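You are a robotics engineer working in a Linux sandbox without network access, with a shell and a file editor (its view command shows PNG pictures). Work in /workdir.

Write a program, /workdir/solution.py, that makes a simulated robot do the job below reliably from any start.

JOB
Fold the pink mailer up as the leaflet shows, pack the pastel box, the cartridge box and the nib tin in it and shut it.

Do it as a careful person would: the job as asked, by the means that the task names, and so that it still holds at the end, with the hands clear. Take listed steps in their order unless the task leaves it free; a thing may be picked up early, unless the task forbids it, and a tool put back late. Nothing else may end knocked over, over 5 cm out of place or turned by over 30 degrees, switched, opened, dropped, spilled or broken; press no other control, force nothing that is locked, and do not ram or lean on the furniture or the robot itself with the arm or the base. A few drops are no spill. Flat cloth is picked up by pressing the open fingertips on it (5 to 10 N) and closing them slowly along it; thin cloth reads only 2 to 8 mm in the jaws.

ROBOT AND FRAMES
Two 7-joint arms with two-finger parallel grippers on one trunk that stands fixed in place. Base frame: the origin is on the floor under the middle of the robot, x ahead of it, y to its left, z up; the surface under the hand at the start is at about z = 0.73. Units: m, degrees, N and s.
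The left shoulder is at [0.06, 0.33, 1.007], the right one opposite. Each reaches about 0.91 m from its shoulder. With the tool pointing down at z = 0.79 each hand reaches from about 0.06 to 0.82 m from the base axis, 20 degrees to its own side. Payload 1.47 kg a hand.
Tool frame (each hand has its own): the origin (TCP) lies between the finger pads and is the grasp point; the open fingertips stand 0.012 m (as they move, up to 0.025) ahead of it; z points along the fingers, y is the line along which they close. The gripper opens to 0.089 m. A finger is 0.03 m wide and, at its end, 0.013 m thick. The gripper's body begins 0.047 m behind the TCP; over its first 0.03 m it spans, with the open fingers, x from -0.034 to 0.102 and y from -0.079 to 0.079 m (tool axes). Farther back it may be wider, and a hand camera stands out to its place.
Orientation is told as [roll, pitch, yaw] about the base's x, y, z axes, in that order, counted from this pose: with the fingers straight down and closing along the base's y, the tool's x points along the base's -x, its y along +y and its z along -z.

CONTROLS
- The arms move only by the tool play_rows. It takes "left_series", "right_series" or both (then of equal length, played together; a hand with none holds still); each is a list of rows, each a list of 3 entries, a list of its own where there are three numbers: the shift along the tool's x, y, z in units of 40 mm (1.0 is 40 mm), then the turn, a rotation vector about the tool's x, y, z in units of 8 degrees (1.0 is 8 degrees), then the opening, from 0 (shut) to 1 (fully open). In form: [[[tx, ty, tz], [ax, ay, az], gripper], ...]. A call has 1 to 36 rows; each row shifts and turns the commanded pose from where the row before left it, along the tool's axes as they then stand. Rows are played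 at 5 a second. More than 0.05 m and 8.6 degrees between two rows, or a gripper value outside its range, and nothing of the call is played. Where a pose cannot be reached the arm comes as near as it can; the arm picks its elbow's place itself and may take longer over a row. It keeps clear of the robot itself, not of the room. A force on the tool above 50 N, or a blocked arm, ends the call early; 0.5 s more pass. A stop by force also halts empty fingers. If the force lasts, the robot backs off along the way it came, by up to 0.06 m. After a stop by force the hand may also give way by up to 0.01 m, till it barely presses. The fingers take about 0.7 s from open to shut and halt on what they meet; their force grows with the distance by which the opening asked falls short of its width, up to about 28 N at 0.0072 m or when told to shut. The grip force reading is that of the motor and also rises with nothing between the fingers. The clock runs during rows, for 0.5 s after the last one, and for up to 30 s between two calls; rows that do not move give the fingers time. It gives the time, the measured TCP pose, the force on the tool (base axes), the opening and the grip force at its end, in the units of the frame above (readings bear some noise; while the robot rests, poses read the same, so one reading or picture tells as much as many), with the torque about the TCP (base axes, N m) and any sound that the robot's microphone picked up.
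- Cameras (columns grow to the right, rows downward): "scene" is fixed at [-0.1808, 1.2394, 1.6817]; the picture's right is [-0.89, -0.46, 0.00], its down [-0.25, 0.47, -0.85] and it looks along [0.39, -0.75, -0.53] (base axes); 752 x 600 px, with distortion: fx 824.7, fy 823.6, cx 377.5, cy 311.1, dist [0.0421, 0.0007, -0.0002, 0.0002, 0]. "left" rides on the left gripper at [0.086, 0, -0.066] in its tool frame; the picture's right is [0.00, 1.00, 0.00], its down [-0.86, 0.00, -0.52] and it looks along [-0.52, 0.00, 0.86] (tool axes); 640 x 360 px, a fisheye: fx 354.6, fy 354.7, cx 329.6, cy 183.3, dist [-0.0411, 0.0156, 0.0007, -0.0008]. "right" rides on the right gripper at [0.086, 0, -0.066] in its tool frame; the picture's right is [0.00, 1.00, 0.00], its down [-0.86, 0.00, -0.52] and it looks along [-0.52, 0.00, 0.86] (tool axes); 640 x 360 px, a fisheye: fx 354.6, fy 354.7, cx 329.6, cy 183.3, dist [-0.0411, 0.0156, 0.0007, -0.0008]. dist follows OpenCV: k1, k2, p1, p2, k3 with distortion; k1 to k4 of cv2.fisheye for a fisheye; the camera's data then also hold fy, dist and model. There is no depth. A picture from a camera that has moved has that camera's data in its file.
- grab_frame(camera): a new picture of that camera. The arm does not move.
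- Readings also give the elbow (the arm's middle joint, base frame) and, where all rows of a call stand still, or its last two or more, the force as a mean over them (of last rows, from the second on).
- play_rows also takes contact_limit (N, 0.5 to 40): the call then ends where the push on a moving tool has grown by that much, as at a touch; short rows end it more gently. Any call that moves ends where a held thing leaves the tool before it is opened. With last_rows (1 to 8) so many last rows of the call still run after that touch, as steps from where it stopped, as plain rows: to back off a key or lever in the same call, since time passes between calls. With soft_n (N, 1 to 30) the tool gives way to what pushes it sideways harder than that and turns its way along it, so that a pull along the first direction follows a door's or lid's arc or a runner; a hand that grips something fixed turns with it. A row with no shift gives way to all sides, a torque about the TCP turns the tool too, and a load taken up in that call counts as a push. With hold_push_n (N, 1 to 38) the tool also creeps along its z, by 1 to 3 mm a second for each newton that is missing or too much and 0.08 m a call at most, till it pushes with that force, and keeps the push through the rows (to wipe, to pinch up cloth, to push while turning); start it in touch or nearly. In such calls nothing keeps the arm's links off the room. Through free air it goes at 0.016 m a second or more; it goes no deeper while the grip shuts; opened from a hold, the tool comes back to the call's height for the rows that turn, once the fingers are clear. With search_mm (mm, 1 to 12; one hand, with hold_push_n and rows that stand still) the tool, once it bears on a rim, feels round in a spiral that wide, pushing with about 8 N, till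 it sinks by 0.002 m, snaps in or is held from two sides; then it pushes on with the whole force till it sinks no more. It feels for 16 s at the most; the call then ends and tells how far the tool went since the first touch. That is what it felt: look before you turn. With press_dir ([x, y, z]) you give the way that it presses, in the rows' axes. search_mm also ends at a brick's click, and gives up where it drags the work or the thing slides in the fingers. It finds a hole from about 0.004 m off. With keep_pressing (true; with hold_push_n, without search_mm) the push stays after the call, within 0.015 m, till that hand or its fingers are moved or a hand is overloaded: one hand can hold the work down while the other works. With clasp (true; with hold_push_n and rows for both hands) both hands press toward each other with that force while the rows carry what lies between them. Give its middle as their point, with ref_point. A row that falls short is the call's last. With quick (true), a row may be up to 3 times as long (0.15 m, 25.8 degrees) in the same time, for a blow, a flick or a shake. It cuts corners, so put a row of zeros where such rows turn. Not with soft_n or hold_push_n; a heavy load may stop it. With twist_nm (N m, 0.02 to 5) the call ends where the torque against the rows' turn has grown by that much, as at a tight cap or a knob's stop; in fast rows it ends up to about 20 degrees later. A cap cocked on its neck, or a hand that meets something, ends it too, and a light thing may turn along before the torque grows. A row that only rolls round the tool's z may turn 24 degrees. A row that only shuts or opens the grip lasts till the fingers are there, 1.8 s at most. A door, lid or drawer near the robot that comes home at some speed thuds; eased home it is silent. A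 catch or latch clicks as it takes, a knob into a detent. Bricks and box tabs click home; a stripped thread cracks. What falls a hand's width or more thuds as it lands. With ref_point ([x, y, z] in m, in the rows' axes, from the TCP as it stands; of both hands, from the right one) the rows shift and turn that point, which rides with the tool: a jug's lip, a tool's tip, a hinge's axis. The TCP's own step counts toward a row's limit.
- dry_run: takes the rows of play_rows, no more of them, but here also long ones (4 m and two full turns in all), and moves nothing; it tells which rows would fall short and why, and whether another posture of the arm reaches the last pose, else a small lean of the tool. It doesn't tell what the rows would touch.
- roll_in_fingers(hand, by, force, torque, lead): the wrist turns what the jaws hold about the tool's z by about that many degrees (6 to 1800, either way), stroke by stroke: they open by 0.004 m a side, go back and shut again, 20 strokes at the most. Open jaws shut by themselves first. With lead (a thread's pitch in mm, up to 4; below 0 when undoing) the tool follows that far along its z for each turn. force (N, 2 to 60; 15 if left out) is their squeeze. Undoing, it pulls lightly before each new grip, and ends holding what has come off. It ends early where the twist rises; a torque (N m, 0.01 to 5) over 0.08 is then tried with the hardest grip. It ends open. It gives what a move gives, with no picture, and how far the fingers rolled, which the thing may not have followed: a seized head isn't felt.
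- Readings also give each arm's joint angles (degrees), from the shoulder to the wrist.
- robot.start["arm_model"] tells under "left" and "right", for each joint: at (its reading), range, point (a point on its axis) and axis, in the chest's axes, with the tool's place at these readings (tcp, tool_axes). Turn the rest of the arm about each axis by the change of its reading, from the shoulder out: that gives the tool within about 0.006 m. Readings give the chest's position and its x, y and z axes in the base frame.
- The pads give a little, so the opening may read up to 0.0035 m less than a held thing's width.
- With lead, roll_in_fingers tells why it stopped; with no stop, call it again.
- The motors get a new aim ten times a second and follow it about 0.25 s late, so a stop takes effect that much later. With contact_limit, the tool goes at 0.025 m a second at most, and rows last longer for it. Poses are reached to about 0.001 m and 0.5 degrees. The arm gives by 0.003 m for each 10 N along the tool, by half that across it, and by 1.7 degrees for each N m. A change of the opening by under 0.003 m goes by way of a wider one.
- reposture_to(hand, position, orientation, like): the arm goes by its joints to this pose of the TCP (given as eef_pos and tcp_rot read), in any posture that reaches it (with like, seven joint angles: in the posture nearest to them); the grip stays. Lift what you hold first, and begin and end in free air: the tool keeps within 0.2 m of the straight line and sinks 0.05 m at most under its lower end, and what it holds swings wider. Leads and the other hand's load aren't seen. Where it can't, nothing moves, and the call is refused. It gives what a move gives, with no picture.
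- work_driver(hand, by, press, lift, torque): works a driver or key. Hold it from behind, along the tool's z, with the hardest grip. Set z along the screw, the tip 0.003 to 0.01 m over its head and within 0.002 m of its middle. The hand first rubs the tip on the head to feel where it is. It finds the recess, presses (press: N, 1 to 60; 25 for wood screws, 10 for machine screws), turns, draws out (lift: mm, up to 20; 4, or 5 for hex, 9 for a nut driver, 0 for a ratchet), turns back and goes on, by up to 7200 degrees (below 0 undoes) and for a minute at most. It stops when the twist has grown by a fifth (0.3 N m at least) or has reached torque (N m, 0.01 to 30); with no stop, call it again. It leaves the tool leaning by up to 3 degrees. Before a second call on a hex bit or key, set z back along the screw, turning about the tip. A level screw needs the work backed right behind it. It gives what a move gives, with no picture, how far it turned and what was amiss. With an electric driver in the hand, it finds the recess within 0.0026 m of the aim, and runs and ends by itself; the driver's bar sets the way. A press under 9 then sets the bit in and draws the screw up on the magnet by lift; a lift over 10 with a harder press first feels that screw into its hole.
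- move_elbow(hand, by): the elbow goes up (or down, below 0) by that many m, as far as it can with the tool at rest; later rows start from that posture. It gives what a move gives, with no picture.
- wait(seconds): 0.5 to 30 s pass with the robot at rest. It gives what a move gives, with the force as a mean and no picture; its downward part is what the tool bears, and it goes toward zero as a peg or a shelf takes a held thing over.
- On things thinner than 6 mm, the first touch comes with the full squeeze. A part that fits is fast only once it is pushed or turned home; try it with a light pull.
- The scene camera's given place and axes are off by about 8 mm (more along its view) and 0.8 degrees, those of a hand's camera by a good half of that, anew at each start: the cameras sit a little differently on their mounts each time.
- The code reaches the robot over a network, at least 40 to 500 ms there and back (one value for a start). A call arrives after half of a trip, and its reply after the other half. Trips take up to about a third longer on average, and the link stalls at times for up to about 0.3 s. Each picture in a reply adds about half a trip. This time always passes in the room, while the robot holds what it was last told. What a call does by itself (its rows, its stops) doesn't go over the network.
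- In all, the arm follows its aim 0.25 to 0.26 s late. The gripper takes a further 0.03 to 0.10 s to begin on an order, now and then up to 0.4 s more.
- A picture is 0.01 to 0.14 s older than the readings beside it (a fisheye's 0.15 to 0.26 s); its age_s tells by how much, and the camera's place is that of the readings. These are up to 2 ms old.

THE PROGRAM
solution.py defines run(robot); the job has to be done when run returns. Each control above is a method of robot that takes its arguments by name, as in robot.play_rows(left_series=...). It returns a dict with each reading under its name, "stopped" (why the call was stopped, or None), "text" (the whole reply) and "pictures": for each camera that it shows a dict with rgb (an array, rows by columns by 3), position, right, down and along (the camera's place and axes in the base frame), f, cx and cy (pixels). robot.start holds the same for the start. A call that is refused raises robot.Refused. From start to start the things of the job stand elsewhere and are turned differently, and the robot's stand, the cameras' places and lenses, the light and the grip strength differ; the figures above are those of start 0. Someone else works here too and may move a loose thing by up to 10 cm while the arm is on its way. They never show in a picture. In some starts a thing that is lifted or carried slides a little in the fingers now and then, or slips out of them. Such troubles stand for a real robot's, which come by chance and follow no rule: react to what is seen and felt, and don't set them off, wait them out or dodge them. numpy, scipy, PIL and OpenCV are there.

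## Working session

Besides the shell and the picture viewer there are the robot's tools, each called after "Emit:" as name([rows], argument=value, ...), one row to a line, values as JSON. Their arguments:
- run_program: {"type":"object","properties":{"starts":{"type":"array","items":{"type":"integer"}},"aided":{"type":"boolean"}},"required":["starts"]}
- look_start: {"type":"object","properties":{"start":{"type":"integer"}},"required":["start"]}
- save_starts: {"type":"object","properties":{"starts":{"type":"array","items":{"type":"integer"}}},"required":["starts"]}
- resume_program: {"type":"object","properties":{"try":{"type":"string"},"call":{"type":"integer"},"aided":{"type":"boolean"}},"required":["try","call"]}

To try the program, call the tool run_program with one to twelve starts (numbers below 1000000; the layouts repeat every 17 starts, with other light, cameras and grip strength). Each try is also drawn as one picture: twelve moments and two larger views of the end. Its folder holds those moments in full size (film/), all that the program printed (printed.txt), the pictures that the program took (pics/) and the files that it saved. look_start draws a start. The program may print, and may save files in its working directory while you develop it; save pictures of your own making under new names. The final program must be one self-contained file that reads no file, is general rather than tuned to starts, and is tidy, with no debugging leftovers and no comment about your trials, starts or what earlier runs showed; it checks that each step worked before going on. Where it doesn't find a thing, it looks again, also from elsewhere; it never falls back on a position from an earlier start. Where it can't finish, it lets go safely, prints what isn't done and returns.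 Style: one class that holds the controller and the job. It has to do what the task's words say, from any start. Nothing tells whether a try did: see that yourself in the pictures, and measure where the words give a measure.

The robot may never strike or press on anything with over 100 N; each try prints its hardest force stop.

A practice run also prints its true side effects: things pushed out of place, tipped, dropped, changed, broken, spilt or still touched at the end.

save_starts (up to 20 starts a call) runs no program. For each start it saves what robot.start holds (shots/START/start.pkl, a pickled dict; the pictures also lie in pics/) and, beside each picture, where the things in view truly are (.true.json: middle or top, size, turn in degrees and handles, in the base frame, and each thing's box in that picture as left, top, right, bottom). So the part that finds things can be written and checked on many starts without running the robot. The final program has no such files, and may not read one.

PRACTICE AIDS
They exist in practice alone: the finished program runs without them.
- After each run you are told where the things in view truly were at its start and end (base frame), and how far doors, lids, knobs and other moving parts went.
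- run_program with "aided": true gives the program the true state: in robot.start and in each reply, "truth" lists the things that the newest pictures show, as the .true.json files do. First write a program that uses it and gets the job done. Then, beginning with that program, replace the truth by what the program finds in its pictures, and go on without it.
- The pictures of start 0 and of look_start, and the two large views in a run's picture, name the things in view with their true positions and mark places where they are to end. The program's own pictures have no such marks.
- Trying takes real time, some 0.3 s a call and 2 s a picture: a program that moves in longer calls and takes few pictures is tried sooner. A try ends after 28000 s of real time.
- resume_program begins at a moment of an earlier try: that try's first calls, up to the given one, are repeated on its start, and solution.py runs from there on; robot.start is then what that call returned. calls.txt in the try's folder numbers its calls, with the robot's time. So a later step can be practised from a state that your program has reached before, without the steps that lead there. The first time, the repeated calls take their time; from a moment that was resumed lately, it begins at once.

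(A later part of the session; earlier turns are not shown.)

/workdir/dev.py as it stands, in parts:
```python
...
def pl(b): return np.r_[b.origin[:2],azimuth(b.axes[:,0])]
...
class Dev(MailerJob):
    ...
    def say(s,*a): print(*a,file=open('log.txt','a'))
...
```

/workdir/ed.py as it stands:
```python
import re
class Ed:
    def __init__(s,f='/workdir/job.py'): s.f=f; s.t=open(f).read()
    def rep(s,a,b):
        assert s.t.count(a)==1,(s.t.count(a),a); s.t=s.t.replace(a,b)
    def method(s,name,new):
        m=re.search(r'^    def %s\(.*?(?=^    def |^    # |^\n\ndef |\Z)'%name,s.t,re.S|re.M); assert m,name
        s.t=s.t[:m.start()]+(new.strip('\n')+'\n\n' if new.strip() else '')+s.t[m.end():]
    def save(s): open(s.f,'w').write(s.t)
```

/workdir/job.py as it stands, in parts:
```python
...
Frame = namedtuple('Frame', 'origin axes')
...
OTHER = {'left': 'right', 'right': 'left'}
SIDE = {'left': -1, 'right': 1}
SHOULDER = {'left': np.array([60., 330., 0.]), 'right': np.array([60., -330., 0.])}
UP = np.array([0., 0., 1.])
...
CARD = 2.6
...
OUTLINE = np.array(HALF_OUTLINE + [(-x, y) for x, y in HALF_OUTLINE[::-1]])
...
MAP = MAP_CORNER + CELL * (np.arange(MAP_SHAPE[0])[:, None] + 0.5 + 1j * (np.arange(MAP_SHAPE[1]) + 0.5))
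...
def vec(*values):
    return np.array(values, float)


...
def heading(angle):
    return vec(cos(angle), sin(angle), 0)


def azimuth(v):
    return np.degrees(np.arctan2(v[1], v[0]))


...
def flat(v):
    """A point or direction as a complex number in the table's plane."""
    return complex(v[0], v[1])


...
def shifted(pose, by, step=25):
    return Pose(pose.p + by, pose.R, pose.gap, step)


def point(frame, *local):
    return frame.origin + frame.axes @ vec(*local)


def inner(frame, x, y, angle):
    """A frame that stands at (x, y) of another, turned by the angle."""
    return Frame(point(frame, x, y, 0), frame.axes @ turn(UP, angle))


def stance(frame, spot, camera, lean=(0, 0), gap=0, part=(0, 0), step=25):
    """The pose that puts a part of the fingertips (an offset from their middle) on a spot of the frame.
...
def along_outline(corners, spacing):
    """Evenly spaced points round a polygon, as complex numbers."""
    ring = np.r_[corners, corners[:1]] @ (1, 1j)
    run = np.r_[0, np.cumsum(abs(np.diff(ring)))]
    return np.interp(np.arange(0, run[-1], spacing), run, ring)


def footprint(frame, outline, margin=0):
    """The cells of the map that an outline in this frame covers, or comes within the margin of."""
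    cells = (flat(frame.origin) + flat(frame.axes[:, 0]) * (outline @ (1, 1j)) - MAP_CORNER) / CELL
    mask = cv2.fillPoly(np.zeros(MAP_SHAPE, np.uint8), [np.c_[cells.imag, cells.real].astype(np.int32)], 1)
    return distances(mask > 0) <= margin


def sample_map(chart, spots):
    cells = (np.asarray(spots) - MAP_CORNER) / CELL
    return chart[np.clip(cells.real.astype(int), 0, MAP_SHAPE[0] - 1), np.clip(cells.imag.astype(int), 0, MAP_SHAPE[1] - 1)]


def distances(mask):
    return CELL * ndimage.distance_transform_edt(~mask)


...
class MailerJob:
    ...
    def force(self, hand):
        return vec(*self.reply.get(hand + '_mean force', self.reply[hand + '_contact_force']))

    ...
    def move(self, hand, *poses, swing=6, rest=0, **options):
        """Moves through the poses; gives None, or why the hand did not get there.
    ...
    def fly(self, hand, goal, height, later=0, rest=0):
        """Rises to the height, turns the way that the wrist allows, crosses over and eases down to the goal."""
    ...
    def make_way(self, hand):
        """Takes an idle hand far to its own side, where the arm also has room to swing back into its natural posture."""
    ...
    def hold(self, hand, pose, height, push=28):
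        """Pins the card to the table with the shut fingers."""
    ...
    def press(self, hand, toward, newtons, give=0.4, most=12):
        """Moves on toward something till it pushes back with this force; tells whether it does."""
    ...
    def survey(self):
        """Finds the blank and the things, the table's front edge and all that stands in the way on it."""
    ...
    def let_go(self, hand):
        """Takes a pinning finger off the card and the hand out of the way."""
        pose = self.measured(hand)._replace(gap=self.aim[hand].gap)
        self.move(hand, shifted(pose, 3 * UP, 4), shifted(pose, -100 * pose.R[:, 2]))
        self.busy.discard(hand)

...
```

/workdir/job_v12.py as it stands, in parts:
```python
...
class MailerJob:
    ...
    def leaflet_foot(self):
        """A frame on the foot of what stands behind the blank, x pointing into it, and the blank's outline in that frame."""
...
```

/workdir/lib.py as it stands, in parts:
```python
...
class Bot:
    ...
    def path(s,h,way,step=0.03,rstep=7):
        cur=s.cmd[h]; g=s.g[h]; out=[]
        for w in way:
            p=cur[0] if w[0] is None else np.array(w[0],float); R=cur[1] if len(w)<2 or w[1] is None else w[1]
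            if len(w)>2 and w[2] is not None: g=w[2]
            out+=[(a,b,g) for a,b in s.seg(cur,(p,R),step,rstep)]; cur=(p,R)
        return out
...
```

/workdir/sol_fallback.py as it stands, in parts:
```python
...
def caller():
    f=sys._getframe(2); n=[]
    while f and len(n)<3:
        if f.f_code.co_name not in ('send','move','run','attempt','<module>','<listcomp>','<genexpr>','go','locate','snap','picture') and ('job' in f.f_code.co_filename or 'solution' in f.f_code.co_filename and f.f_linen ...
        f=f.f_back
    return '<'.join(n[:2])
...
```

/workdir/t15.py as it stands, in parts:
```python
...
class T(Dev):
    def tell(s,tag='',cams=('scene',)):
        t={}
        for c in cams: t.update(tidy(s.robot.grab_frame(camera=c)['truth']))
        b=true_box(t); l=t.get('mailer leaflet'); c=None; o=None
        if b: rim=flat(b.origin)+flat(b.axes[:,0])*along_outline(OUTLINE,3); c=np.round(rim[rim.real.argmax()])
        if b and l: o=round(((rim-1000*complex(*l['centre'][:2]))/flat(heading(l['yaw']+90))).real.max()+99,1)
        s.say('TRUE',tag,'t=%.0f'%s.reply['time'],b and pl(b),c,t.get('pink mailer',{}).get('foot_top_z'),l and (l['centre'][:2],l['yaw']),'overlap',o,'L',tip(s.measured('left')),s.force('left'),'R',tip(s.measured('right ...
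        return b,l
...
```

View /workdir/v/geo.png

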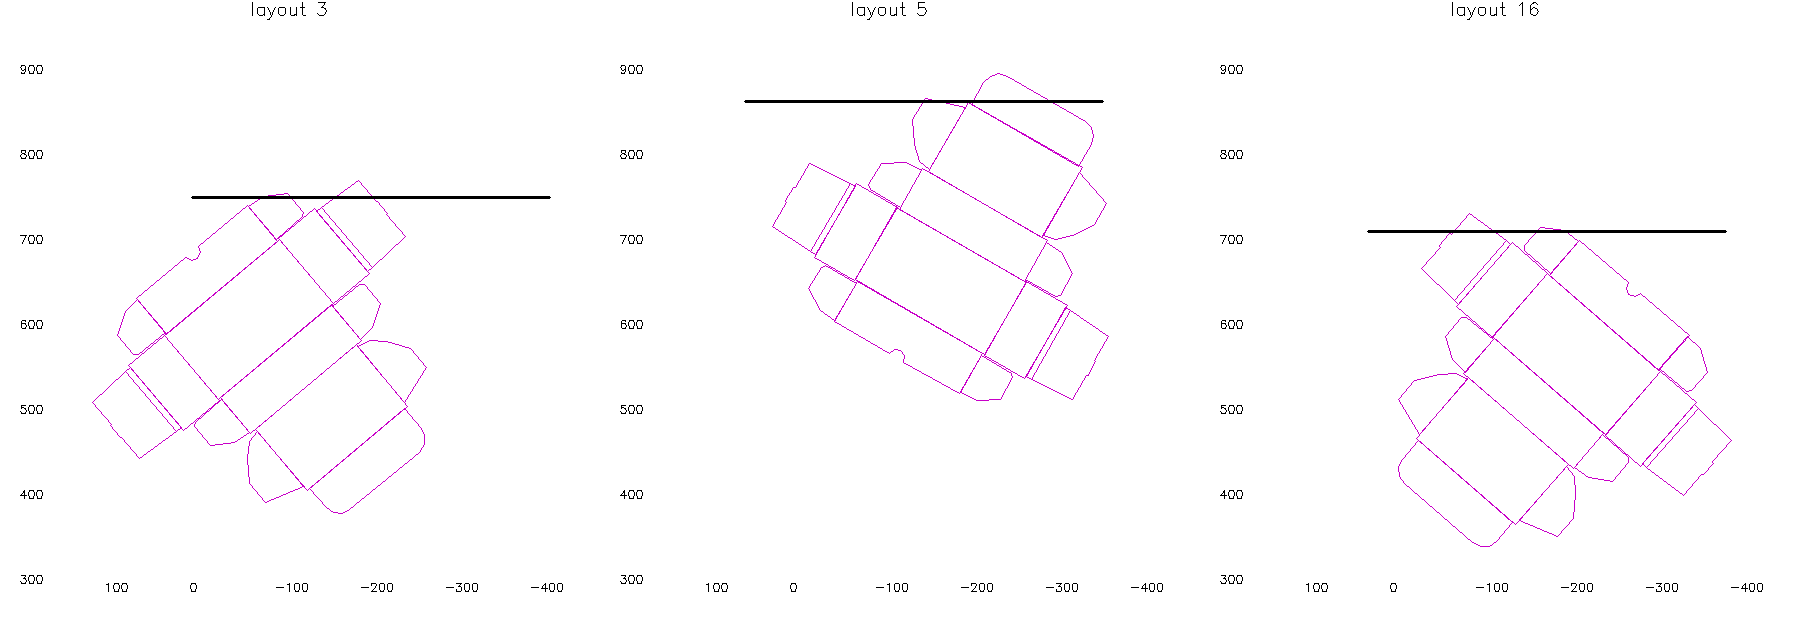

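```bash
cd /workdir && cp job.py job_v14.py && grep -v debug_all job_v12.py > job.py && cat > /tmp/e.py <<'E'
from ed import Ed
e=Ed()
e.method('free_blank','''
    def free_blank(self, foot, rim):
        """Levers the leaflet off the blank's caught corner, with the flap beside that corner as the fulcrum.

        One hand draws both a little away from the wall and pins the blank; the other pushes the leaflet back.
        """
        corner = rim[rim.real.argmax()]
        side = min((1, -1), key=lambda side: np.min(
            (corner - rim).real / np.maximum(abs(rim - corner), 1), where=side * (rim - corner).imag > 70, initial=1))
        pusher = 'right' if side > 0 else 'left'
        holder, y, way = OTHER[pusher], corner.imag - side * 55, foot.axes[:, 0]
        spots = MAP[distances(~footprint(self.box, OUTLINE)) > 28]
        spot = spots[(abs(spots - flat(point(foot, -280, y, 0))) + 0.5 * abs(spots - flat(SHOULDER[holder]))).argmin()]
        back = heading(np.angle(flat(SHOULDER[holder]) - spot, True))
        lean = np.interp(abs(flat(point(foot, 0, y, 0) - SHOULDER[pusher])), (720, 820), (28, 42))

        def on_board(x, step):
            return stance(foot, (x + 30, y, 40), 0, (-lean, 20 * -SIDE[pusher]), part=(15, 0), step=step)
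        self.make_way(pusher)
        pin = stance(self.table, (spot.real, spot.imag, CARD), azimuth(back), 22 * back[:2], 4, 15 * back[:2])
        self.hold(holder, pin, 110)
        for _ in range(4):
            self.move(holder, shifted(self.aim[holder], -12 * way, 2), rest=2)
            self.press(holder, -UP, 28)
        self.fly(pusher, shifted(on_board(-90, 25), 25 * UP), 150)
        x, felt = -62, []
        self.move(pusher, on_board(x, 10), rest=2)
        for _ in range(80):
            felt.append(-self.force(pusher) @ way)
            if x > 36 or max(felt) > 9 and max(felt[-3:]) < 4:
                break
            x += np.clip((24 - felt[-1]) / 3, -1, 3)
            self.move(pusher, on_board(x, 1.5), rest=2)
            self.press(holder, -UP, 30)
        self.move(pusher, shifted(self.aim[pusher], 40 * (UP - way), 10))
        self.make_way(pusher)
        self.let_go(holder)
''')
e.save()
E
PYTHONPATH=/workdir python3 /tmp/e.py && cat > t16.py <<'E'
from t15 import *
class U(T):
    on=False; k=0
    def send(s,h,*a,**kw):
        t=super().send(h,*a,**kw)
        if s.on and caller().split('<')[0].split(':')[0]=='free_blank':
            s.k+=1
            if s.k%2==0: s.tell(h[0],('scene',))
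        return t
    def test(s):
        s.survey(); foot,rim=s.leaflet_foot(); s.say('TRUE overlap',rim.real.max(),pl(foot))
        s.on=True
        s.free_blank(foot,rim)
        s.on=False
        s.tell('after',('scene','left','right'))
        s.survey(); foot,rim=s.leaflet_foot(); s.say('TRUE overlap',rim.real.max(),pl(foot))
        s.tell('end',('scene','left','right'))
E
cat solution.py; cat > /tmp/g2.py <<'E'
import sys; sys.path.insert(0,'/workdir')
from job import *
for n,x,y,yaw,foot in [(3,610,-70,130,754),(5,655,-178,-120,866),(16,569,-220,49,714)]:
    rim=complex(x,y)+np.exp(1j*np.radians(yaw))*along_outline(OUTLINE,4)-foot
    corner=rim[rim.real.argmax()]
    print(n,corner,[np.min((corner - rim).real / np.maximum(abs(rim - corner), 1), where=side * (rim - corner).imag > 70, initial=1) for side in (1,-1)])
E
python3 /tmp/g2.py
```

```text
import sys; sys.path.insert(0,'/workdir')
from t16 import *
def run(robot): U(robot).test()
3 (19.631776209385976-198.09281330811103j) [np.float64(0.16406757527922722), np.float64(0.9406821102717651)]
5 (32.05620641042333-241.16026476864016j) [np.float64(0.33204108043362457), np.float64(0.43362198337355795)]
16 (20.89841179460666-94.70880008369788j) [np.float64(0.9347047268532457), np.float64(0.1816571147085284)]
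```

Emit:
run_program(starts=[16,3,5], aided=true)

```text
start 16: the program ran to its end; ended at 200 s after 91 calls; force stops 0; side effects: none; picture: runs/149_start16/film.png
truly, at the start (base frame, m): pink mailer middle [0.555, -0.184, 0.733], turned 45.0 degrees; pastel box middle [0.329, 0.118, 0.739], turned 135.0 degrees; pink mailer inside top [0.552, -0.181, 0.734], turned 45.0 degrees; cartridge box middle [0.324, -0.17, 0.738], turned 38.0 degrees; nib tin middle [0.509, 0.168, 0.738], turned 154.0 degrees; pink mailer left wall top middle [0.452, -0.288, 0.733], turned to -0.1 degrees (shut 90.0, open 0.0); pink mailer left inner wall middle [0.43, -0.31, 0.733], turned to 0.2 degrees (shut 90.0, open 0.0); pink mailer left outer wall middle [0.473, -0.266, 0.733], turned to -0.1 degrees (shut 90.0, open 0.0); pink mailer left front ear middle [0.534, -0.312, 0.735], turned to -0.1 degrees (shut 90.0, open 0.0); teal art marker cap middle [0.42, 0.239, 0.74], turned 82.0 degrees; pink mailer left back ear middle [0.427, -0.207, 0.732], turned to 0.4 degrees (shut 90.0, open 0.0); yellow art marker cap middle [0.328, 0.236, 0.74], turned 102.0 degrees; orange art marker cap middle [0.436, 0.291, 0.74], turned 89.0 degrees; pink mailer front wall middle [0.609, -0.237, 0.735], turned to -0.1 degrees (shut 90.0, open 0.0); pink mailer left lid wing middle [0.379, -0.146, 0.732], turned to 0.6 degrees (shut 90.0, open 0.0); album spacer middle [0.414, -0.495, 0.747], turned -90.0 degrees
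truly, at the end (base frame, m): pink mailer middle [0.583, -0.296, 0.733], turned 50.0 degrees; pastel box middle [0.329, 0.118, 0.739], turned 135.0 degrees; pink mailer inside top [0.58, -0.294, 0.734], turned 50.0 degrees; cartridge box middle [0.306, -0.185, 0.738], turned 42.0 degrees; nib tin middle [0.509, 0.168, 0.738], turned 154.0 degrees; pink mailer back wall middle [0.525, -0.247, 0.731], turned to 1.0 degrees (shut 90.0, open 0.0); pink mailer right back ear middle [0.594, -0.167, 0.732], turned to 0.7 degrees (shut 90.0, open 0.0); pink mailer right outer wall middle [0.658, -0.208, 0.733], turned to -0.0 degrees (shut 90.0, open 0.0); pink mailer lid middle [0.468, -0.199, 0.731], turned to 0.1 degrees (shut 90.0, open 0.0); pink mailer right wall top middle [0.678, -0.184, 0.733], turned to 0.4 degrees (shut 90.0, open 0.0); pink mailer right lid wing middle [0.53, -0.125, 0.732], turned to 0.8 degrees (shut 90.0, open 0.0); pink mailer front wall middle [0.641, -0.346, 0.734], turned to -0.4 degrees (shut 90.0, open 0.0); mailer leaflet middle [0.826, -0.209, 0.863], turned -89.0 degrees; pink mailer right front ear middle [0.709, -0.264, 0.733], turned to -2.0 degrees (shut 90.0, open 0.0); pink mailer left back ear middle [0.457, -0.329, 0.732], turned to 0.4 degrees (shut 90.0, open 0.0); pink mailer right inner wall middle [0.697, -0.161, 0.733], turned to 0.6 degrees (shut 90.0, open 0.0)
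truly, parts that move: pink mailer left wall top turns from 90 (shut) to 0 (open) degrees: -0.1 at the start, -0.1 to -0 on the way, 0 at the end; pink mailer left inner wall turns from 90 (shut) to 0 (open) degrees: 0.2 at the start, 0.1 to 0.2 on the way, 0.1 at the end; pink mailer left outer wall turns from 90 (shut) to 0 (open) degrees: -0.1 at the start, -0.3 to -0.1 on the way, -0.1 at the end; pink mailer left front ear turns from 90 (shut) to 0 (open) degrees: -0.1 at the start, -0.1 to -0.1 on the way, -0.1 at the end; pink mailer left back ear turns from 90 (shut) to 0 (open) degrees: 0.4 at the start, 0.4 to 0.5 on the way, 0.4 at the end; pink mailer front wall turns from 90 (shut) to 0 (open) degrees: -0.1 at the start, -0.4 to -0 on the way, -0.4 at the end; pink mailer left lid wing turns from 90 (shut) to 0 (open) degrees: 0.6 at the start, 0.4 to 0.6 on the way, 0.6 at the end; pink mailer back wall turns from 90 (shut) to 0 (open) degrees: 1 at the start, 0.6 to 1.2 on the way, 1 at the end

start 3: the program ran to its end; ended at 175 s after 114 calls; force stops 0; side effects: none; picture: runs/149_start3/film.png
truly, at the start (base frame, m): pink mailer middle [0.592, -0.103, 0.732], turned 139.0 degrees; pastel box middle [0.47, 0.104, 0.739], turned -73.0 degrees; pink mailer inside top [0.59, -0.106, 0.734], turned 139.0 degrees; cartridge box middle [0.673, -0.003, 0.738], turned 89.0 degrees; nib tin middle [0.614, 0.153, 0.738], turned 45.0 degrees; pink mailer lid middle [0.493, -0.218, 0.732], turned to 0.0 degrees (shut 90.0, open 0.0); pink mailer right lid wing middle [0.42, -0.154, 0.732], turned to 0.2 degrees (shut 90.0, open 0.0); pink mailer tuck flap middle [0.446, -0.272, 0.732], turned to 0.1 degrees (shut 90.0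, open 0.0); pink mailer back wall middle [0.542, -0.161, 0.732], turned to 0.8 degrees (shut 90.0, open 0.0); pink mailer right back ear middle [0.463, -0.091, 0.732], turned to 0.1 degrees (shut 90.0, open 0.0); pink mailer left lid wing middle [0.566, -0.281, 0.732], turned to 0.3 degrees (shut 90.0, open 0.0); pink mailer left back ear middle [0.623, -0.23, 0.732], turned to 0.2 degrees (shut 90.0, open 0.0); yellow art marker cap middle [0.428, 0.186, 0.74], turned 102.0 degrees; blue art marker cap middle [0.407, 0.236, 0.74], turned 102.0 degrees; pink mailer right outer wall middle [0.505, -0.027, 0.733], turned to -0.1 degrees (shut 90.0, open 0.0); teal art marker cap middle [0.52, 0.189, 0.74], turned 82.0 degrees
truly, at the end (base frame, m): pink mailer middle [0.66, -0.011, 0.732], turned 131.0 degrees; pastel box middle [0.448, 0.14, 0.739], turned -62.0 degrees; pink mailer inside top [0.657, -0.014, 0.734], turned 131.0 degrees; cartridge box middle [0.754, 0.07, 0.738], turned 131.0 degrees; nib tin middle [0.618, 0.158, 0.738], turned 49.0 degrees; pink mailer right wall top middle [0.564, 0.099, 0.732], turned to 0.0 degrees (shut 90.0, open 0.0); pink mailer right inner wall middle [0.544, 0.122, 0.732], turned to 0.1 degrees (shut 90.0, open 0.0); pink mailer right outer wall middle [0.584, 0.076, 0.732], turned to -0.1 degrees (shut 90.0, open 0.0); pink mailer left lid wing middle [0.61, -0.184, 0.732], turned to 0.7 degrees (shut 90.0, open 0.0); teal art marker cap middle [0.52, 0.189, 0.74], turned 82.0 degrees; pink mailer right front ear middle [0.647, 0.118, 0.734], turned to 0.0 degrees (shut 90.0, open 0.0); pink mailer right back ear middle [0.534, 0.019, 0.732], turned to 0.4 degrees (shut 90.0, open 0.0); pink mailer tuck flap middle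 [0.493, -0.158, 0.732], turned to 0.4 degrees (shut 90.0, open 0.0); orange art marker cap middle [0.536, 0.241, 0.74], turned 89.0 degrees; pink mailer lid middle [0.546, -0.111, 0.732], turned to 0.1 degrees (shut 90.0, open 0.0); pink mailer left back ear middle [0.674, -0.141, 0.732], turned to 0.7 degrees (shut 90.0, open 0.0)
truly, parts that move: pink mailer lid turns from 90 (shut) to 0 (open) degrees: 0 at the start, -0.1 to 0.5 on the way, 0.1 at the end; pink mailer right lid wing turns from 90 (shut) to 0 (open) degrees: 0.2 at the start, 0.2 to 0.6 on the way, 0.6 at the end; pink mailer tuck flap turns from 90 (shut) to 0 (open) degrees: 0.1 at the start, -0.6 to 0.4 on the way, 0.4 at the end; pink mailer back wall turns from 90 (shut) to 0 (open) degrees: 0.8 at the start, 0.6 to 1.2 on the way, 1.2 at the end; pink mailer right back ear turns from 90 (shut) to 0 (open) degrees: 0.1 at the start, 0.1 to 0.4 on the way, 0.4 at the end; pink mailer left lid wing turns from 90 (shut) to 0 (open) degrees: 0.3 at the start, 0.3 to 0.7 on the way, 0.7 at the end; pink mailer left back ear turns from 90 (shut) to 0 (open) degrees: 0.2 at the start, 0.2 to 0.7 on the way, 0.7 at the end; pink mailer right outer wall turns from 90 (shut) to 0 (open) degrees: -0.1 at the start, -0.2 to 0.1 on the way, -0.1 at the end

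start 5: the program ran to its end; ended at 210 s after 125 calls; force stops 0; side effects: none; picture: runs/149_start5/film.png
truly, at the start (base frame, m): pink mailer middle [0.637, -0.206, 0.733], turned -112.0 degrees; pastel box middle [0.519, 0.044, 0.739], turned 146.0 degrees; pink mailer inside top [0.641, -0.208, 0.734], turned -112.0 degrees; cartridge box middle [0.692, 0.157, 0.738], turned 72.0 degrees; nib tin middle [0.61, 0.038, 0.738], turned 89.0 degrees; yellow art marker cap middle [0.528, 0.236, 0.74], turned 102.0 degrees; blue art marker cap middle [0.507, 0.286, 0.74], turned 102.0 degrees; pink mailer right front ear middle [0.527, -0.276, 0.732], turned to 1.0 degrees (shut 90.0, open 0.0); red art marker cap middle [0.517, 0.347, 0.74], turned 87.0 degrees; teal art marker cap middle [0.62, 0.239, 0.74], turned 82.0 degrees; pink mailer front wall middle [0.566, -0.178, 0.733], turned to 0.1 degrees (shut 90.0, open 0.0); pink art marker cap middle [0.506, 0.392, 0.74], turned 103.0 degrees; orange art marker cap middle [0.636, 0.291, 0.74], turned 89.0 degrees; pink mailer right outer wall middle [0.593, -0.314, 0.732], turned to 0.9 degrees (shut 90.0, open 0.0); pink mailer right wall top middle [0.581, -0.342, 0.732], turned to 0.1 degrees (shut 90.0, open 0.0); pink mailer right inner wall middle [0.57, -0.37, 0.732], turned to 0.1 degrees (shut 90.0, open 0.0)
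truly, at the end (base frame, m): pink mailer middle [0.689, -0.208, 0.733], turned -108.0 degrees; pastel box middle [0.519, 0.044, 0.739], turned 146.0 degrees; pink mailer inside top [0.693, -0.209, 0.734], turned -108.0 degrees; cartridge box middle [0.692, 0.157, 0.738], turned 72.0 degrees; nib tin middle [0.61, 0.038, 0.738], turned 89.0 degrees; pink mailer right front ear middle [0.585, -0.287, 0.732], turned to 0.9 degrees (shut 90.0, open 0.0); pink mailer front wall middle [0.616, -0.185, 0.733], turned to 0.0 degrees (shut 90.0, open 0.0); pink mailer right outer wall middle [0.654, -0.319, 0.731], turned to 0.8 degrees (shut 90.0, open 0.0); yellow art marker cap middle [0.528, 0.236, 0.74], turned 102.0 degrees; pink mailer right wall top middle [0.645, -0.348, 0.732], turned to -0.0 degrees (shut 90.0, open 0.0); teal art marker cap middle [0.62, 0.239, 0.74], turned 82.0 degrees; pink mailer right inner wall middle [0.636, -0.377, 0.732], turned to 0.1 degrees (shut 90.0, open 0.0); pink mailer left front ear middle [0.649, -0.084, 0.734], turned to -0.1 degrees (shut 90.0, open 0.0); blue art marker cap middle [0.507, 0.286, 0.74], turned 102.0 degrees; pink mailer right back ear middle [0.729, -0.332, 0.732], turned to 1.0 degrees (shut 90.0, open 0.0); orange art marker cap middle [0.636, 0.291, 0.74], turned 89.0 degrees
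truly, parts that move: pink mailer right front ear turns from 90 (shut) to 0 (open) degrees: 1 at the start, 0.9 to 1.1 on the way, 0.9 at the end; pink mailer front wall turns from 90 (shut) to 0 (open) degrees: 0.1 at the start, 0 to 0.1 on the way, 0 at the end; pink mailer right outer wall turns from 90 (shut) to 0 (open) degrees: 0.9 at the start, 0.7 to 1 on the way, 0.8 at the end; pink mailer right wall top turns from 90 (shut) to 0 (open) degrees: 0.1 at the start, -0.1 to 0.1 on the way, -0 at the end; pink mailer right inner wall turns from 90 (shut) to 0 (open) degrees: 0.1 at the start, 0.1 to 0.1 on the way, 0.1 at the end; pink mailer left front ear turns from 90 (shut) to 0 (open) degrees: -0.1 at the start, -0.1 to -0.1 on the way, -0.1 at the end; pink mailer right back ear turns from 90 (shut) to 0 (open) degrees: 1.1 at the start, 0.9 to 1.2 on the way, 1 at the end; pink mailer back wall turns from 90 (shut) to 0 (open) degrees: -0.1 at the start, -0.1 to -0 on the way, -0.1 at the end
```

```bash
cd /workdir; for s in 16 3 5; do echo == $s; grep "^TRUE\|^!" runs/149_start$s/log.txt | cut -c1-200 | sed 's/np.float64//g'; done
```

```text
== 16
TRUE overlap 21.15068053731875 [714.  -96.6   0. ]
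TRUE r t=68 [ 564.  -237.9   50.5] (726-109j) [0.73, 0.736] None overlap None L [ 400.   430.8 1010.9] [-0.2  0.3  0.1] R [431.  -35.8 738. ] [11.  -0.6 25.5]
TRUE r t=73 [ 542.9 -237.8   51.2] (703-107j) [0.73, 0.735] None overlap None L [ 399.9  430.7 1011. ] [-0.4  0.  -0.4] R [406.6 -36.8 738.3] [10.7 -0.4 25.3]
TRUE l t=83 [ 540.9 -239.7   51.1] (701-109j) [0.73, 0.736] ([0.785, -0.179], -88.0) overlap 17.9 L [671.9 -43.1 762.5] [0.4 0.1 0.1] R [403.6 -37.  738. ] [ 7.3 -1.9 29.5]
TRUE l t=87 [ 540.3 -240.5   51. ] (701-110j) [0.73, 0.736] ([0.784, -0.178], -88.0) overlap 18.5 L [679.1 -43.5 762.4] [-0.1  0.2  0.1] R [403.2 -37.  737.9] [ 6.3 -2.4 30. ]
TRUE l t=91 [ 539.9 -240.7   51.1] (700-110j) [0.73, 0.735] ([0.784, -0.178], -88.0) overlap 17.9 L [685.  -43.2 762.7] [ 0.2  0.3 -0.1] R [402.7 -37.  737.9] [ 5.7 -2.4 30.4]
TRUE l t=95 [ 540.7 -240.3   51.6] (700-109j) [0.73, 0.736] ([0.783, -0.177], -89.0) overlap 17.5 L [690.3 -43.8 762.9] [-2.2  0.1  1.5] R [402.1 -37.2 738.2] [ 5.  -2.6 31.3]
TRUE l t=99 [ 541.1 -240.7   51.5] (701-109j) [0.73, 0.736] ([0.783, -0.177], -90.0) overlap 16.9 L [693.6 -44.4 763.5] [-8.3  1.8  2.7] R [401.8 -37.2 738.1] [ 4.  -3.1 32.1]
TRUE l t=103 [ 541.1 -241.9   51.3] (701-111j) [0.73, 0.736] ([0.783, -0.179], -91.0) overlap 16.1 L [697.2 -44.8 763.7] [-13.3   2.7   4.5] R [401.9 -37.1 738.1] [ 4.8 -3.  31.3]
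TRUE l t=107 [ 541.3 -243.6   50.9] (702-114j) [0.731, 0.736] ([0.784, -0.183], -93.0) overlap 13.9 L [702.7 -47.4 764.1] [-16.1   2.8   6.3] R [402.9 -37.4 738.1] [ 5.5 -2.5 31. ]
TRUE l t=112 [ 544.3 -244.5   51. ] (705-114j) [0.731, 0.737] ([0.788, -0.184], -94.0) overlap 11.4 L [709.1 -47.4 764.5] [-13.2   1.1   5.2] R [404.  -37.5 738. ] [ 7.4 -2.6 29.4]
TRUE l t=116 [ 547.  -245.7   51.1] (708-115j) [0.731, 0.737] ([0.791, -0.186], -95.0) overlap 9.8 L [715.2 -47.3 764.9] [-12.7   1.    4.8] R [405.3 -37.6 738.1] [ 8.6 -2.8 28.1]
!  56 left free_blank:873 stopped in row 4 (right hand): the held thing left the tool; the commanded pose is now the measured one
!  57 right free_blank:873 stopped in row 1 (right hand): the held thing left the tool; the commanded pose is now the measured one
TRUE r t=120 [ 551.1 -248.2   50.9] (712-118j) [0.73, 0.735] ([0.795, -0.188], -95.0) overlap 10.5 L [718.8 -46.9 765.3] [ 0.4 -1.3  0.2] R [404.7 -37.6 738.9] [0.4 0.2 0.1]
TRUE l t=131 [ 565.3 -260.9   50.4] (728-132j) [0.73, 0.735] ([0.809, -0.197], -93.0) overlap 14.3 L [726.1 -43.6 761.9] [0.1 0.1 0.1] R [404.6 -36.6 735.9] [-5.5 -3.4 24.9]
TRUE l t=137 [ 570.6 -265.7   50. ] (734-138j) [0.73, 0.735] ([0.815, -0.2], -92.0) overlap 15.5 L [689.9 -43.6 802.7] [ 0.4 -1.  -0.1] R [404.6 -36.5 735.9] [-6.7 -4.9 30.1]
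TRUE after t=147 [ 575.8 -276.2   50.2] (738-148j) [0.73, 0.735] None overlap None L [ 401.7  428.9 1010.8] [-0.8  0.2  0.3] R [372.9 -61.4 825.6] [-0.1  0.7  0. ]
TRUE overlap 24.189121810077836 [ 722.  -167.1    0. ]
TRUE end t=186 [ 583.3 -296.3   49.8] (747-169j) [0.73, 0.735] ([0.826, -0.209], -89.0) overlap 20.5 L [ 569.7  109.  1029.1] [ 0.1 -0.   0.1] R [ 569.1 -239.3 1032. ] [ 0.3  0.1 -0.1]
== 3
TRUE overlap 27.884908754960918 [ 749.8 -195.9   -4. ]
TRUE l t=64 [605.9 -67.6 129.9] (769-197j) [0.73, 0.735] None overlap None L [ 463.6 -240.7  738.2] [10.6 -0.7 25.1] R [ 399.4 -430.  1010.2] [-0.1 -0.  -0.3]
TRUE l t=70 [587.  -67.7 129.2] (748-199j) [0.73, 0.735] None overlap None L [ 440.7 -238.8  738. ] [11.7 -0.8 27.8] R [ 399.4 -430.  1010.2] [-0.1  0.  -0.1]
TRUE r t=77 [585.5 -67.  129.4] (747-198j) [0.73, 0.735] ([0.823, -0.216], -93.0) overlap 22.3 L [ 438.9 -238.9  738.3] [ 9.7  1.2 27.7] R [ 703.6 -246.7  763.4] [-0.1 -0.   0.3]
TRUE r t=80 [585.1 -66.8 129.5] (747-197j) [0.73, 0.735] ([0.823, -0.216], -93.0) overlap 22.3 L [ 439.  -238.9  738.4] [ 9.8  1.2 27.6] R [ 709.6 -246.8  763.3] [-0.1 -0.2 -0.2]
TRUE r t=82 [585.  -66.6 129.7] (747-196j) [0.73, 0.735] ([0.823, -0.216], -92.0) overlap 22.7 L [ 438.7 -238.9  738.4] [ 9.7  1.2 27.9] R [ 715.6 -246.6  763.1] [ 0.1 -0.  -0.1]
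TRUE r t=85 [584.9 -66.4 129.7] (747-196j) [0.73, 0.735] ([0.823, -0.216], -92.0) overlap 22.7 L [ 438.6 -238.9  738.4] [ 9.2  1.1 27.6] R [ 721.7 -247.6  763.1] [ 0.3 -0.3  0.2]
TRUE r t=88 [585.  -66.1 129.6] (747-196j) [0.73, 0.735] ([0.824, -0.217], -92.0) overlap 21.6 L [ 438.5 -238.9  738.4] [ 8.8  1.4 27.9] R [ 726.7 -247.3  763.2] [-0.3 -0.3 -0.2]
TRUE r t=91 [585.  -66.1 129.6] (747-196j) [0.73, 0.735] ([0.824, -0.217], -92.0) overlap 21.6 L [ 437.8 -238.9  738.4] [ 8.8  1.3 27.8] R [ 732.1 -247.5  763.6] [-3.   0.   1.7]
TRUE r t=94 [585.5 -66.5 129.4] (747-197j) [0.73, 0.735] ([0.825, -0.217], -92.0) overlap 20.8 L [ 437.6 -239.   738.4] [ 8.5  0.8 27.9] R [ 734.7 -248.5  763.5] [-12.4  -1.    5.3]
TRUE r t=96 [587.1 -66.4 129.1] (748-198j) [0.73, 0.736] ([0.828, -0.217], -91.0) overlap 18.9 L [ 437.8 -238.9  738.4] [ 8.7  0.4 27.7] R [ 737.8 -249.3  763.4] [-20.5  -3.1   7.7]
TRUE r t=99 [588.1 -66.4 129.1] (749-198j) [0.73, 0.735] ([0.83, -0.216], -90.0) overlap 18.2 L [ 438.  -238.9  738.4] [ 9.2  0.8 27.9] R [ 740.8 -249.9  763.6] [-19.6  -2.3   7.7]
TRUE r t=102 [588.9 -66.  129.3] (750-197j) [0.73, 0.735] ([0.833, -0.215], -89.0) overlap 16.8 L [ 438.  -238.8  738.4] [ 9.1  1.  27.8] R [ 744.4 -250.4  763.6] [-18.1  -2.5   7.3]
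TRUE r t=105 [590.1 -65.4 129.1] (751-197j) [0.73, 0.736] ([0.836, -0.214], -88.0) overlap 14.9 L [ 438.  -238.8  738.4] [ 8.9  1.3 27.6] R [ 748.4 -250.5  763.5] [-18.6  -2.1   7.9]
TRUE r t=107 [590.9 -64.8 129.6] (753-195j) [0.731, 0.736] ([0.84, -0.212], -86.0) overlap 13.5 L [ 438.3 -238.8  738.4] [ 9.4  0.6 27.8] R [ 753.4 -250.4  763.9] [-18.   -1.8   6.9]
TRUE r t=110 [592.2 -63.9 129.7] (755-193j) [0.731, 0.736] ([0.844, -0.21], -85.0) overlap 11.5 L [ 438.3 -239.   738.4] [ 9.4  0.8 27.2] R [ 758.  -249.9  764. ] [-17.1  -1.1   6.7]
TRUE r t=113 [594.5 -62.7 129.9] (757-192j) [0.73, 0.736] ([0.848, -0.208], -84.0) overlap 10.6 L [ 438.2 -239.1  738.4] [ 9.3 -0.1 27.2] R [ 763.3 -249.4  763.8] [-16.7  -0.7   7.2]
TRUE r t=116 [597.9 -61.3 130. ] (761-190j) [0.731, 0.736] ([0.854, -0.206], -83.0) overlap 8.7 L [ 437.8 -239.3  738.4] [ 9.6  0.1 27.9] R [ 769.9 -248.9  764.8] [-14.8  -0.2   7.1]
TRUE r t=119 [601.2 -60.  130.4] (765-187j) [0.73, 0.735] ([0.859, -0.205], -82.0) overlap 8.6 L [ 437.5 -239.5  738.3] [ 9.2 -0.1 27.1] R [ 776.6 -249.7  765.7] [-11.8   0.1   7.2]
TRUE r t=122 [604.7 -58.1 130.6] (769-185j) [0.731, 0.736] ([0.864, -0.203], -82.0) overlap 7.6 L [ 438.  -239.8  738.3] [ 9.6 -1.  26.8] R [ 783.2 -249.7  766.5] [-13.   -0.6   8. ]
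TRUE r t=125 [607.9 -54.8 131. ] (773-181j) [0.731, 0.735] ([0.87, -0.203], -81.0) overlap 6.9 L [ 436.7 -241.3  738.4] [ 7.8 -2.5 28.9] R [ 789.4 -251.3  766.2] [-11.7  -0.3   8.6]
TRUE r t=128 [611.  -52.5 131.3] (777-177j) [0.73, 0.735] ([0.875, -0.202], -80.0) overlap 6.8 L [ 435.7 -241.   736.3] [ 7.6 -2.7 27.1] R [ 795.6 -251.6  765.9] [-13.2   0.    9.1]
TRUE r t=131 [621.7 -46.9 131.1] (787-173j) [0.73, 0.735] ([0.885, -0.201], -81.0) overlap 7.0 L [ 435.3 -241.   736.2] [ 7.1 -2.5 27.5] R [ 760.6 -249.4  801.5] [-0.2  0.5 -0.4]
TRUE after t=138 [630.5 -39.7 131.2] (796-165j) [0.73, 0.736] None overlap None L [ 411.9 -206.5  828.1] [-0.1 -1.2  0.7] R [ 398.5 -428.1 1009.1] [0.4 0.6 0.6]
TRUE overlap 25.57640245065279 [ 796.4 -139.4   -2. ]
TRUE end t=165 [660.  -11.2 131. ] (825-137j) [0.73, 0.735] None overlap None L [ 570.3  110.9 1030.7] [ 0.2 -0.3  0.1] R [ 569.7 -238.9 1029.3] [-0.1 -0.1  0.2]
== 5
TRUE overlap 30.766778998540417 [ 865.6 -243.7    4. ]
!  17 left hold:441<free_blank:861 left hand out of reach, approached as far as the arm can: row 2 (row 2: joint 7 at its end (1 is at the shoulder); short by 0.02 m and 0.0 degrees)
TRUE l t=66 [ 648.  -174.  -119.1] (892-233j) [0.73, 0.736] None overlap None L [ 555.5 -304.6  764.5] [-0.1  0.1  0.2] R [ 400.  -429.8 1010. ] [ 0.  -0.1  0.1]
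TRUE l t=83 [ 647.9 -174.1 -118.2] (893-230j) [0.73, 0.735] None overlap None L [ 531.  -306.1  738.8] [ 0.  -0.1 -0.1] R [ 400.  -429.8 1010. ] [ 0.  -0.1 -0.2]
TRUE r t=97 [ 649.9 -174.4 -118.1] (895-229j) [0.73, 0.736] None overlap None L [ 532.4 -308.   735.7] [-2.5  2.9 10.4] R [ 828.8 -298.3  759.4] [ 0.5 -0.1 -0.1]
TRUE r t=108 [ 650.2 -173.8 -117.6] (896-227j) [0.73, 0.735] None overlap None L [ 532.4 -308.   735.7] [-8.9 11.9 28.1] R [ 834.6 -298.6  759.9] [0.2 0.1 0.1]
TRUE r t=111 [ 650.2 -173.8 -117.6] (896-227j) [0.73, 0.735] None overlap None L [ 532.4 -308.   735.7] [-9.1 11.7 28.2] R [ 841.  -298.4  759.9] [-0.2  0.   0.2]
TRUE r t=114 [ 650.1 -173.3 -117.6] (896-226j) [0.73, 0.735] None overlap None L [ 532.4 -308.   735.7] [-8.9 11.7 28.2] R [ 846.8 -298.9  759.2] [ 0.  -0.  -0.1]
TRUE r t=117 [ 650.1 -173.2 -117.5] (896-226j) [0.73, 0.735] None overlap None L [ 532.4 -308.   735.6] [-9.1 11.4 28.2] R [ 852.6 -297.3  759.3] [-0.3  0.1  0.3]
TRUE r t=120 [ 650.4 -172.9 -117.4] (896-225j) [0.73, 0.735] None overlap None L [ 532.4 -308.   735.6] [-8.6 11.6 28.2] R [ 858.5 -297.3  758.8] [-0.4  0.3 -0.1]
TRUE r t=124 [ 650.4 -172.8 -117.4] (896-225j) [0.73, 0.735] None overlap None L [ 532.4 -308.   735.6] [-9.3 11.7 28.2] R [ 865.1 -297.   758.8] [ 0.  -0.1  0.1]
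TRUE r t=127 [ 650.3 -172.7 -117.3] (896-224j) [0.73, 0.735] None overlap None L [ 532.4 -308.   735.6] [-8.8 11.3 28.3] R [ 871.1 -296.7  758.8] [-0.  -0.1  0.1]
TRUE r t=130 [ 651.2 -174.1 -116.9] (897-224j) [0.73, 0.736] None overlap None L [ 532.3 -308.   735.5] [-9.  11.3 28. ] R [ 877.7 -295.8  758.2] [-1.2  0.1  1.1]
TRUE r t=133 [ 656.  -180.4 -115.6] (903-225j) [0.73, 0.736] None overlap None L [ 532.3 -308.   735.5] [-8.6 11.3 28. ] R [ 883.6 -296.4  758.4] [-1.1 -0.   1.4]
TRUE r t=137 [ 660.4 -184.8 -114.5] (908-225j) [0.73, 0.736] None overlap None L [ 532.4 -308.   735.5] [-8.8 11.3 28. ] R [ 888.5 -295.2  757.5] [-0.4  0.   0.8]
TRUE r t=141 [ 665.  -189.1 -113.6] (914-225j) [0.73, 0.736] None overlap None L [ 532.4 -308.   735.5] [-8.6 11.3 28.1] R [ 894.5 -294.7  757. ] [-0.9  0.   1.1]
TRUE r t=144 [ 668.8 -192.3 -112.9] (918-240j) [0.73, 0.736] None overlap None L [ 532.4 -308.   735.5] [-8.6 11.4 28.2] R [ 900.6 -294.8  757.5] [-1.5 -0.4  2.6]
TRUE r t=147 [ 674.5 -197.1 -111.8] (924-240j) [0.73, 0.736] ([0.978, -0.146], -82.0) overlap 34.6 L [ 532.4 -308.   735.5] [-8.8 11.5 28.5] R [ 906.8 -294.5  756.3] [-0.7 -0.7  1.2]
TRUE r t=150 [ 678.5 -200.8 -111. ] (929-240j) [0.73, 0.736] ([0.981, -0.146], -81.0) overlap 34.8 L [ 532.4 -308.   735.5] [-8.7 11.1 28. ] R [ 912.7 -294.2  757.1] [-1.4 -0.5  1.8]
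TRUE r t=153 [ 683.1 -204.3 -109.9] (934-239j) [0.73, 0.736] ([0.985, -0.145], -80.0) overlap 34.5 L [ 532.4 -308.   735.5] [-8.6 11.3 28.1] R [ 918.7 -293.6  756.9] [-1.4 -0.1  2. ]
TRUE r t=156 [ 688.4 -208.2 -109. ] (940-239j) [0.73, 0.736] ([0.989, -0.144], -79.0) overlap 34.7 L [ 532.4 -308.   735.5] [-8.7 11.2 28. ] R [ 924.9 -293.2  756.2] [-1.3 -0.2  1.1]
TRUE after t=165 [ 688.7 -208.6 -108.7] (941-238j) [0.73, 0.735] None overlap None L [ 508.6 -277.1  826.1] [ 0.   0.3 -0.7] R [ 400.1 -430.9 1005.1] [0.3 0.6 1. ]
TRUE overlap 34.894038227008764 [ 907.6 -235.9    8. ]
TRUE end t=198 [ 688.9 -208.  -107.6] (941-233j) [0.73, 0.735] None overlap None L [ 569.6  109.5 1030. ] [0.1 0.1 0.1] R [ 569.5 -240.1 1025.5] [-0.   0.1  0.1]
```

```bash
cd /workdir && cat > /tmp/e.py <<'E'
from ed import Ed
e=Ed()
e.rep("corner.imag - side * 55","corner.imag - side * 100")
e.rep('''        spots = MAP[distances(~footprint(self.box, OUTLINE)) > 28]
        spot = spots[(abs(spots - flat(point(foot, -280, y, 0))) + 0.5 * abs(spots - flat(SHOULDER[holder]))).argmin()]
''','''        card = distances(~footprint(self.box, OUTLINE)) > 16
        spots = MAP[card & sample_map(card, MAP - 25 * flat(way)) & sample_map(card, MAP - 50 * flat(way))]
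        spot = spots[abs(spots - flat(point(foot, -270, y + side * 40, 0))).argmin()]
''')
e.rep("azimuth(back), 22 * back[:2], 4, 15 * back[:2])","azimuth(-back), 24 * back[:2], 4, 15 * back[:2])")
e.rep("x > 36 or","x > 50 or")
e.rep("self.press(holder, -UP, 30)","self.press(holder, -UP, 32)")
e.save()
E
PYTHONPATH=/workdir python3 /tmp/e.py; cat > /tmp/g2.py <<'E'
import sys; sys.path.insert(0,'/workdir')
from job import *
T=Frame(vec(0,0,730),np.eye(3))
for n,x,y,yaw,foot,side in [(3,610,-70,130,754,1),(5,655,-178,-120,866,1),(16,569,-220,49,714,-1)]:
    box=inner(T,x,y,yaw)
    rim=complex(x,y)+np.exp(1j*np.radians(yaw))*along_outline(OUTLINE,4)-foot
    corner=rim[rim.real.argmax()]
    yq=corner.imag-side*100
    card = distances(~footprint(box, OUTLINE)) > 16
    spots = MAP[card & sample_map(card, MAP - 25 ) & sample_map(card, MAP - 50 )]
    print(n,yq,spots[abs(spots - complex(foot-270, yq + side * 40)).argmin()])
E
python3 /tmp/g2.py
```

```text
3 -298.09281330811103 (498-242j)
5 -341.16026476864016 (594-302j)
16 5.291199916302119 (458-46j)
```

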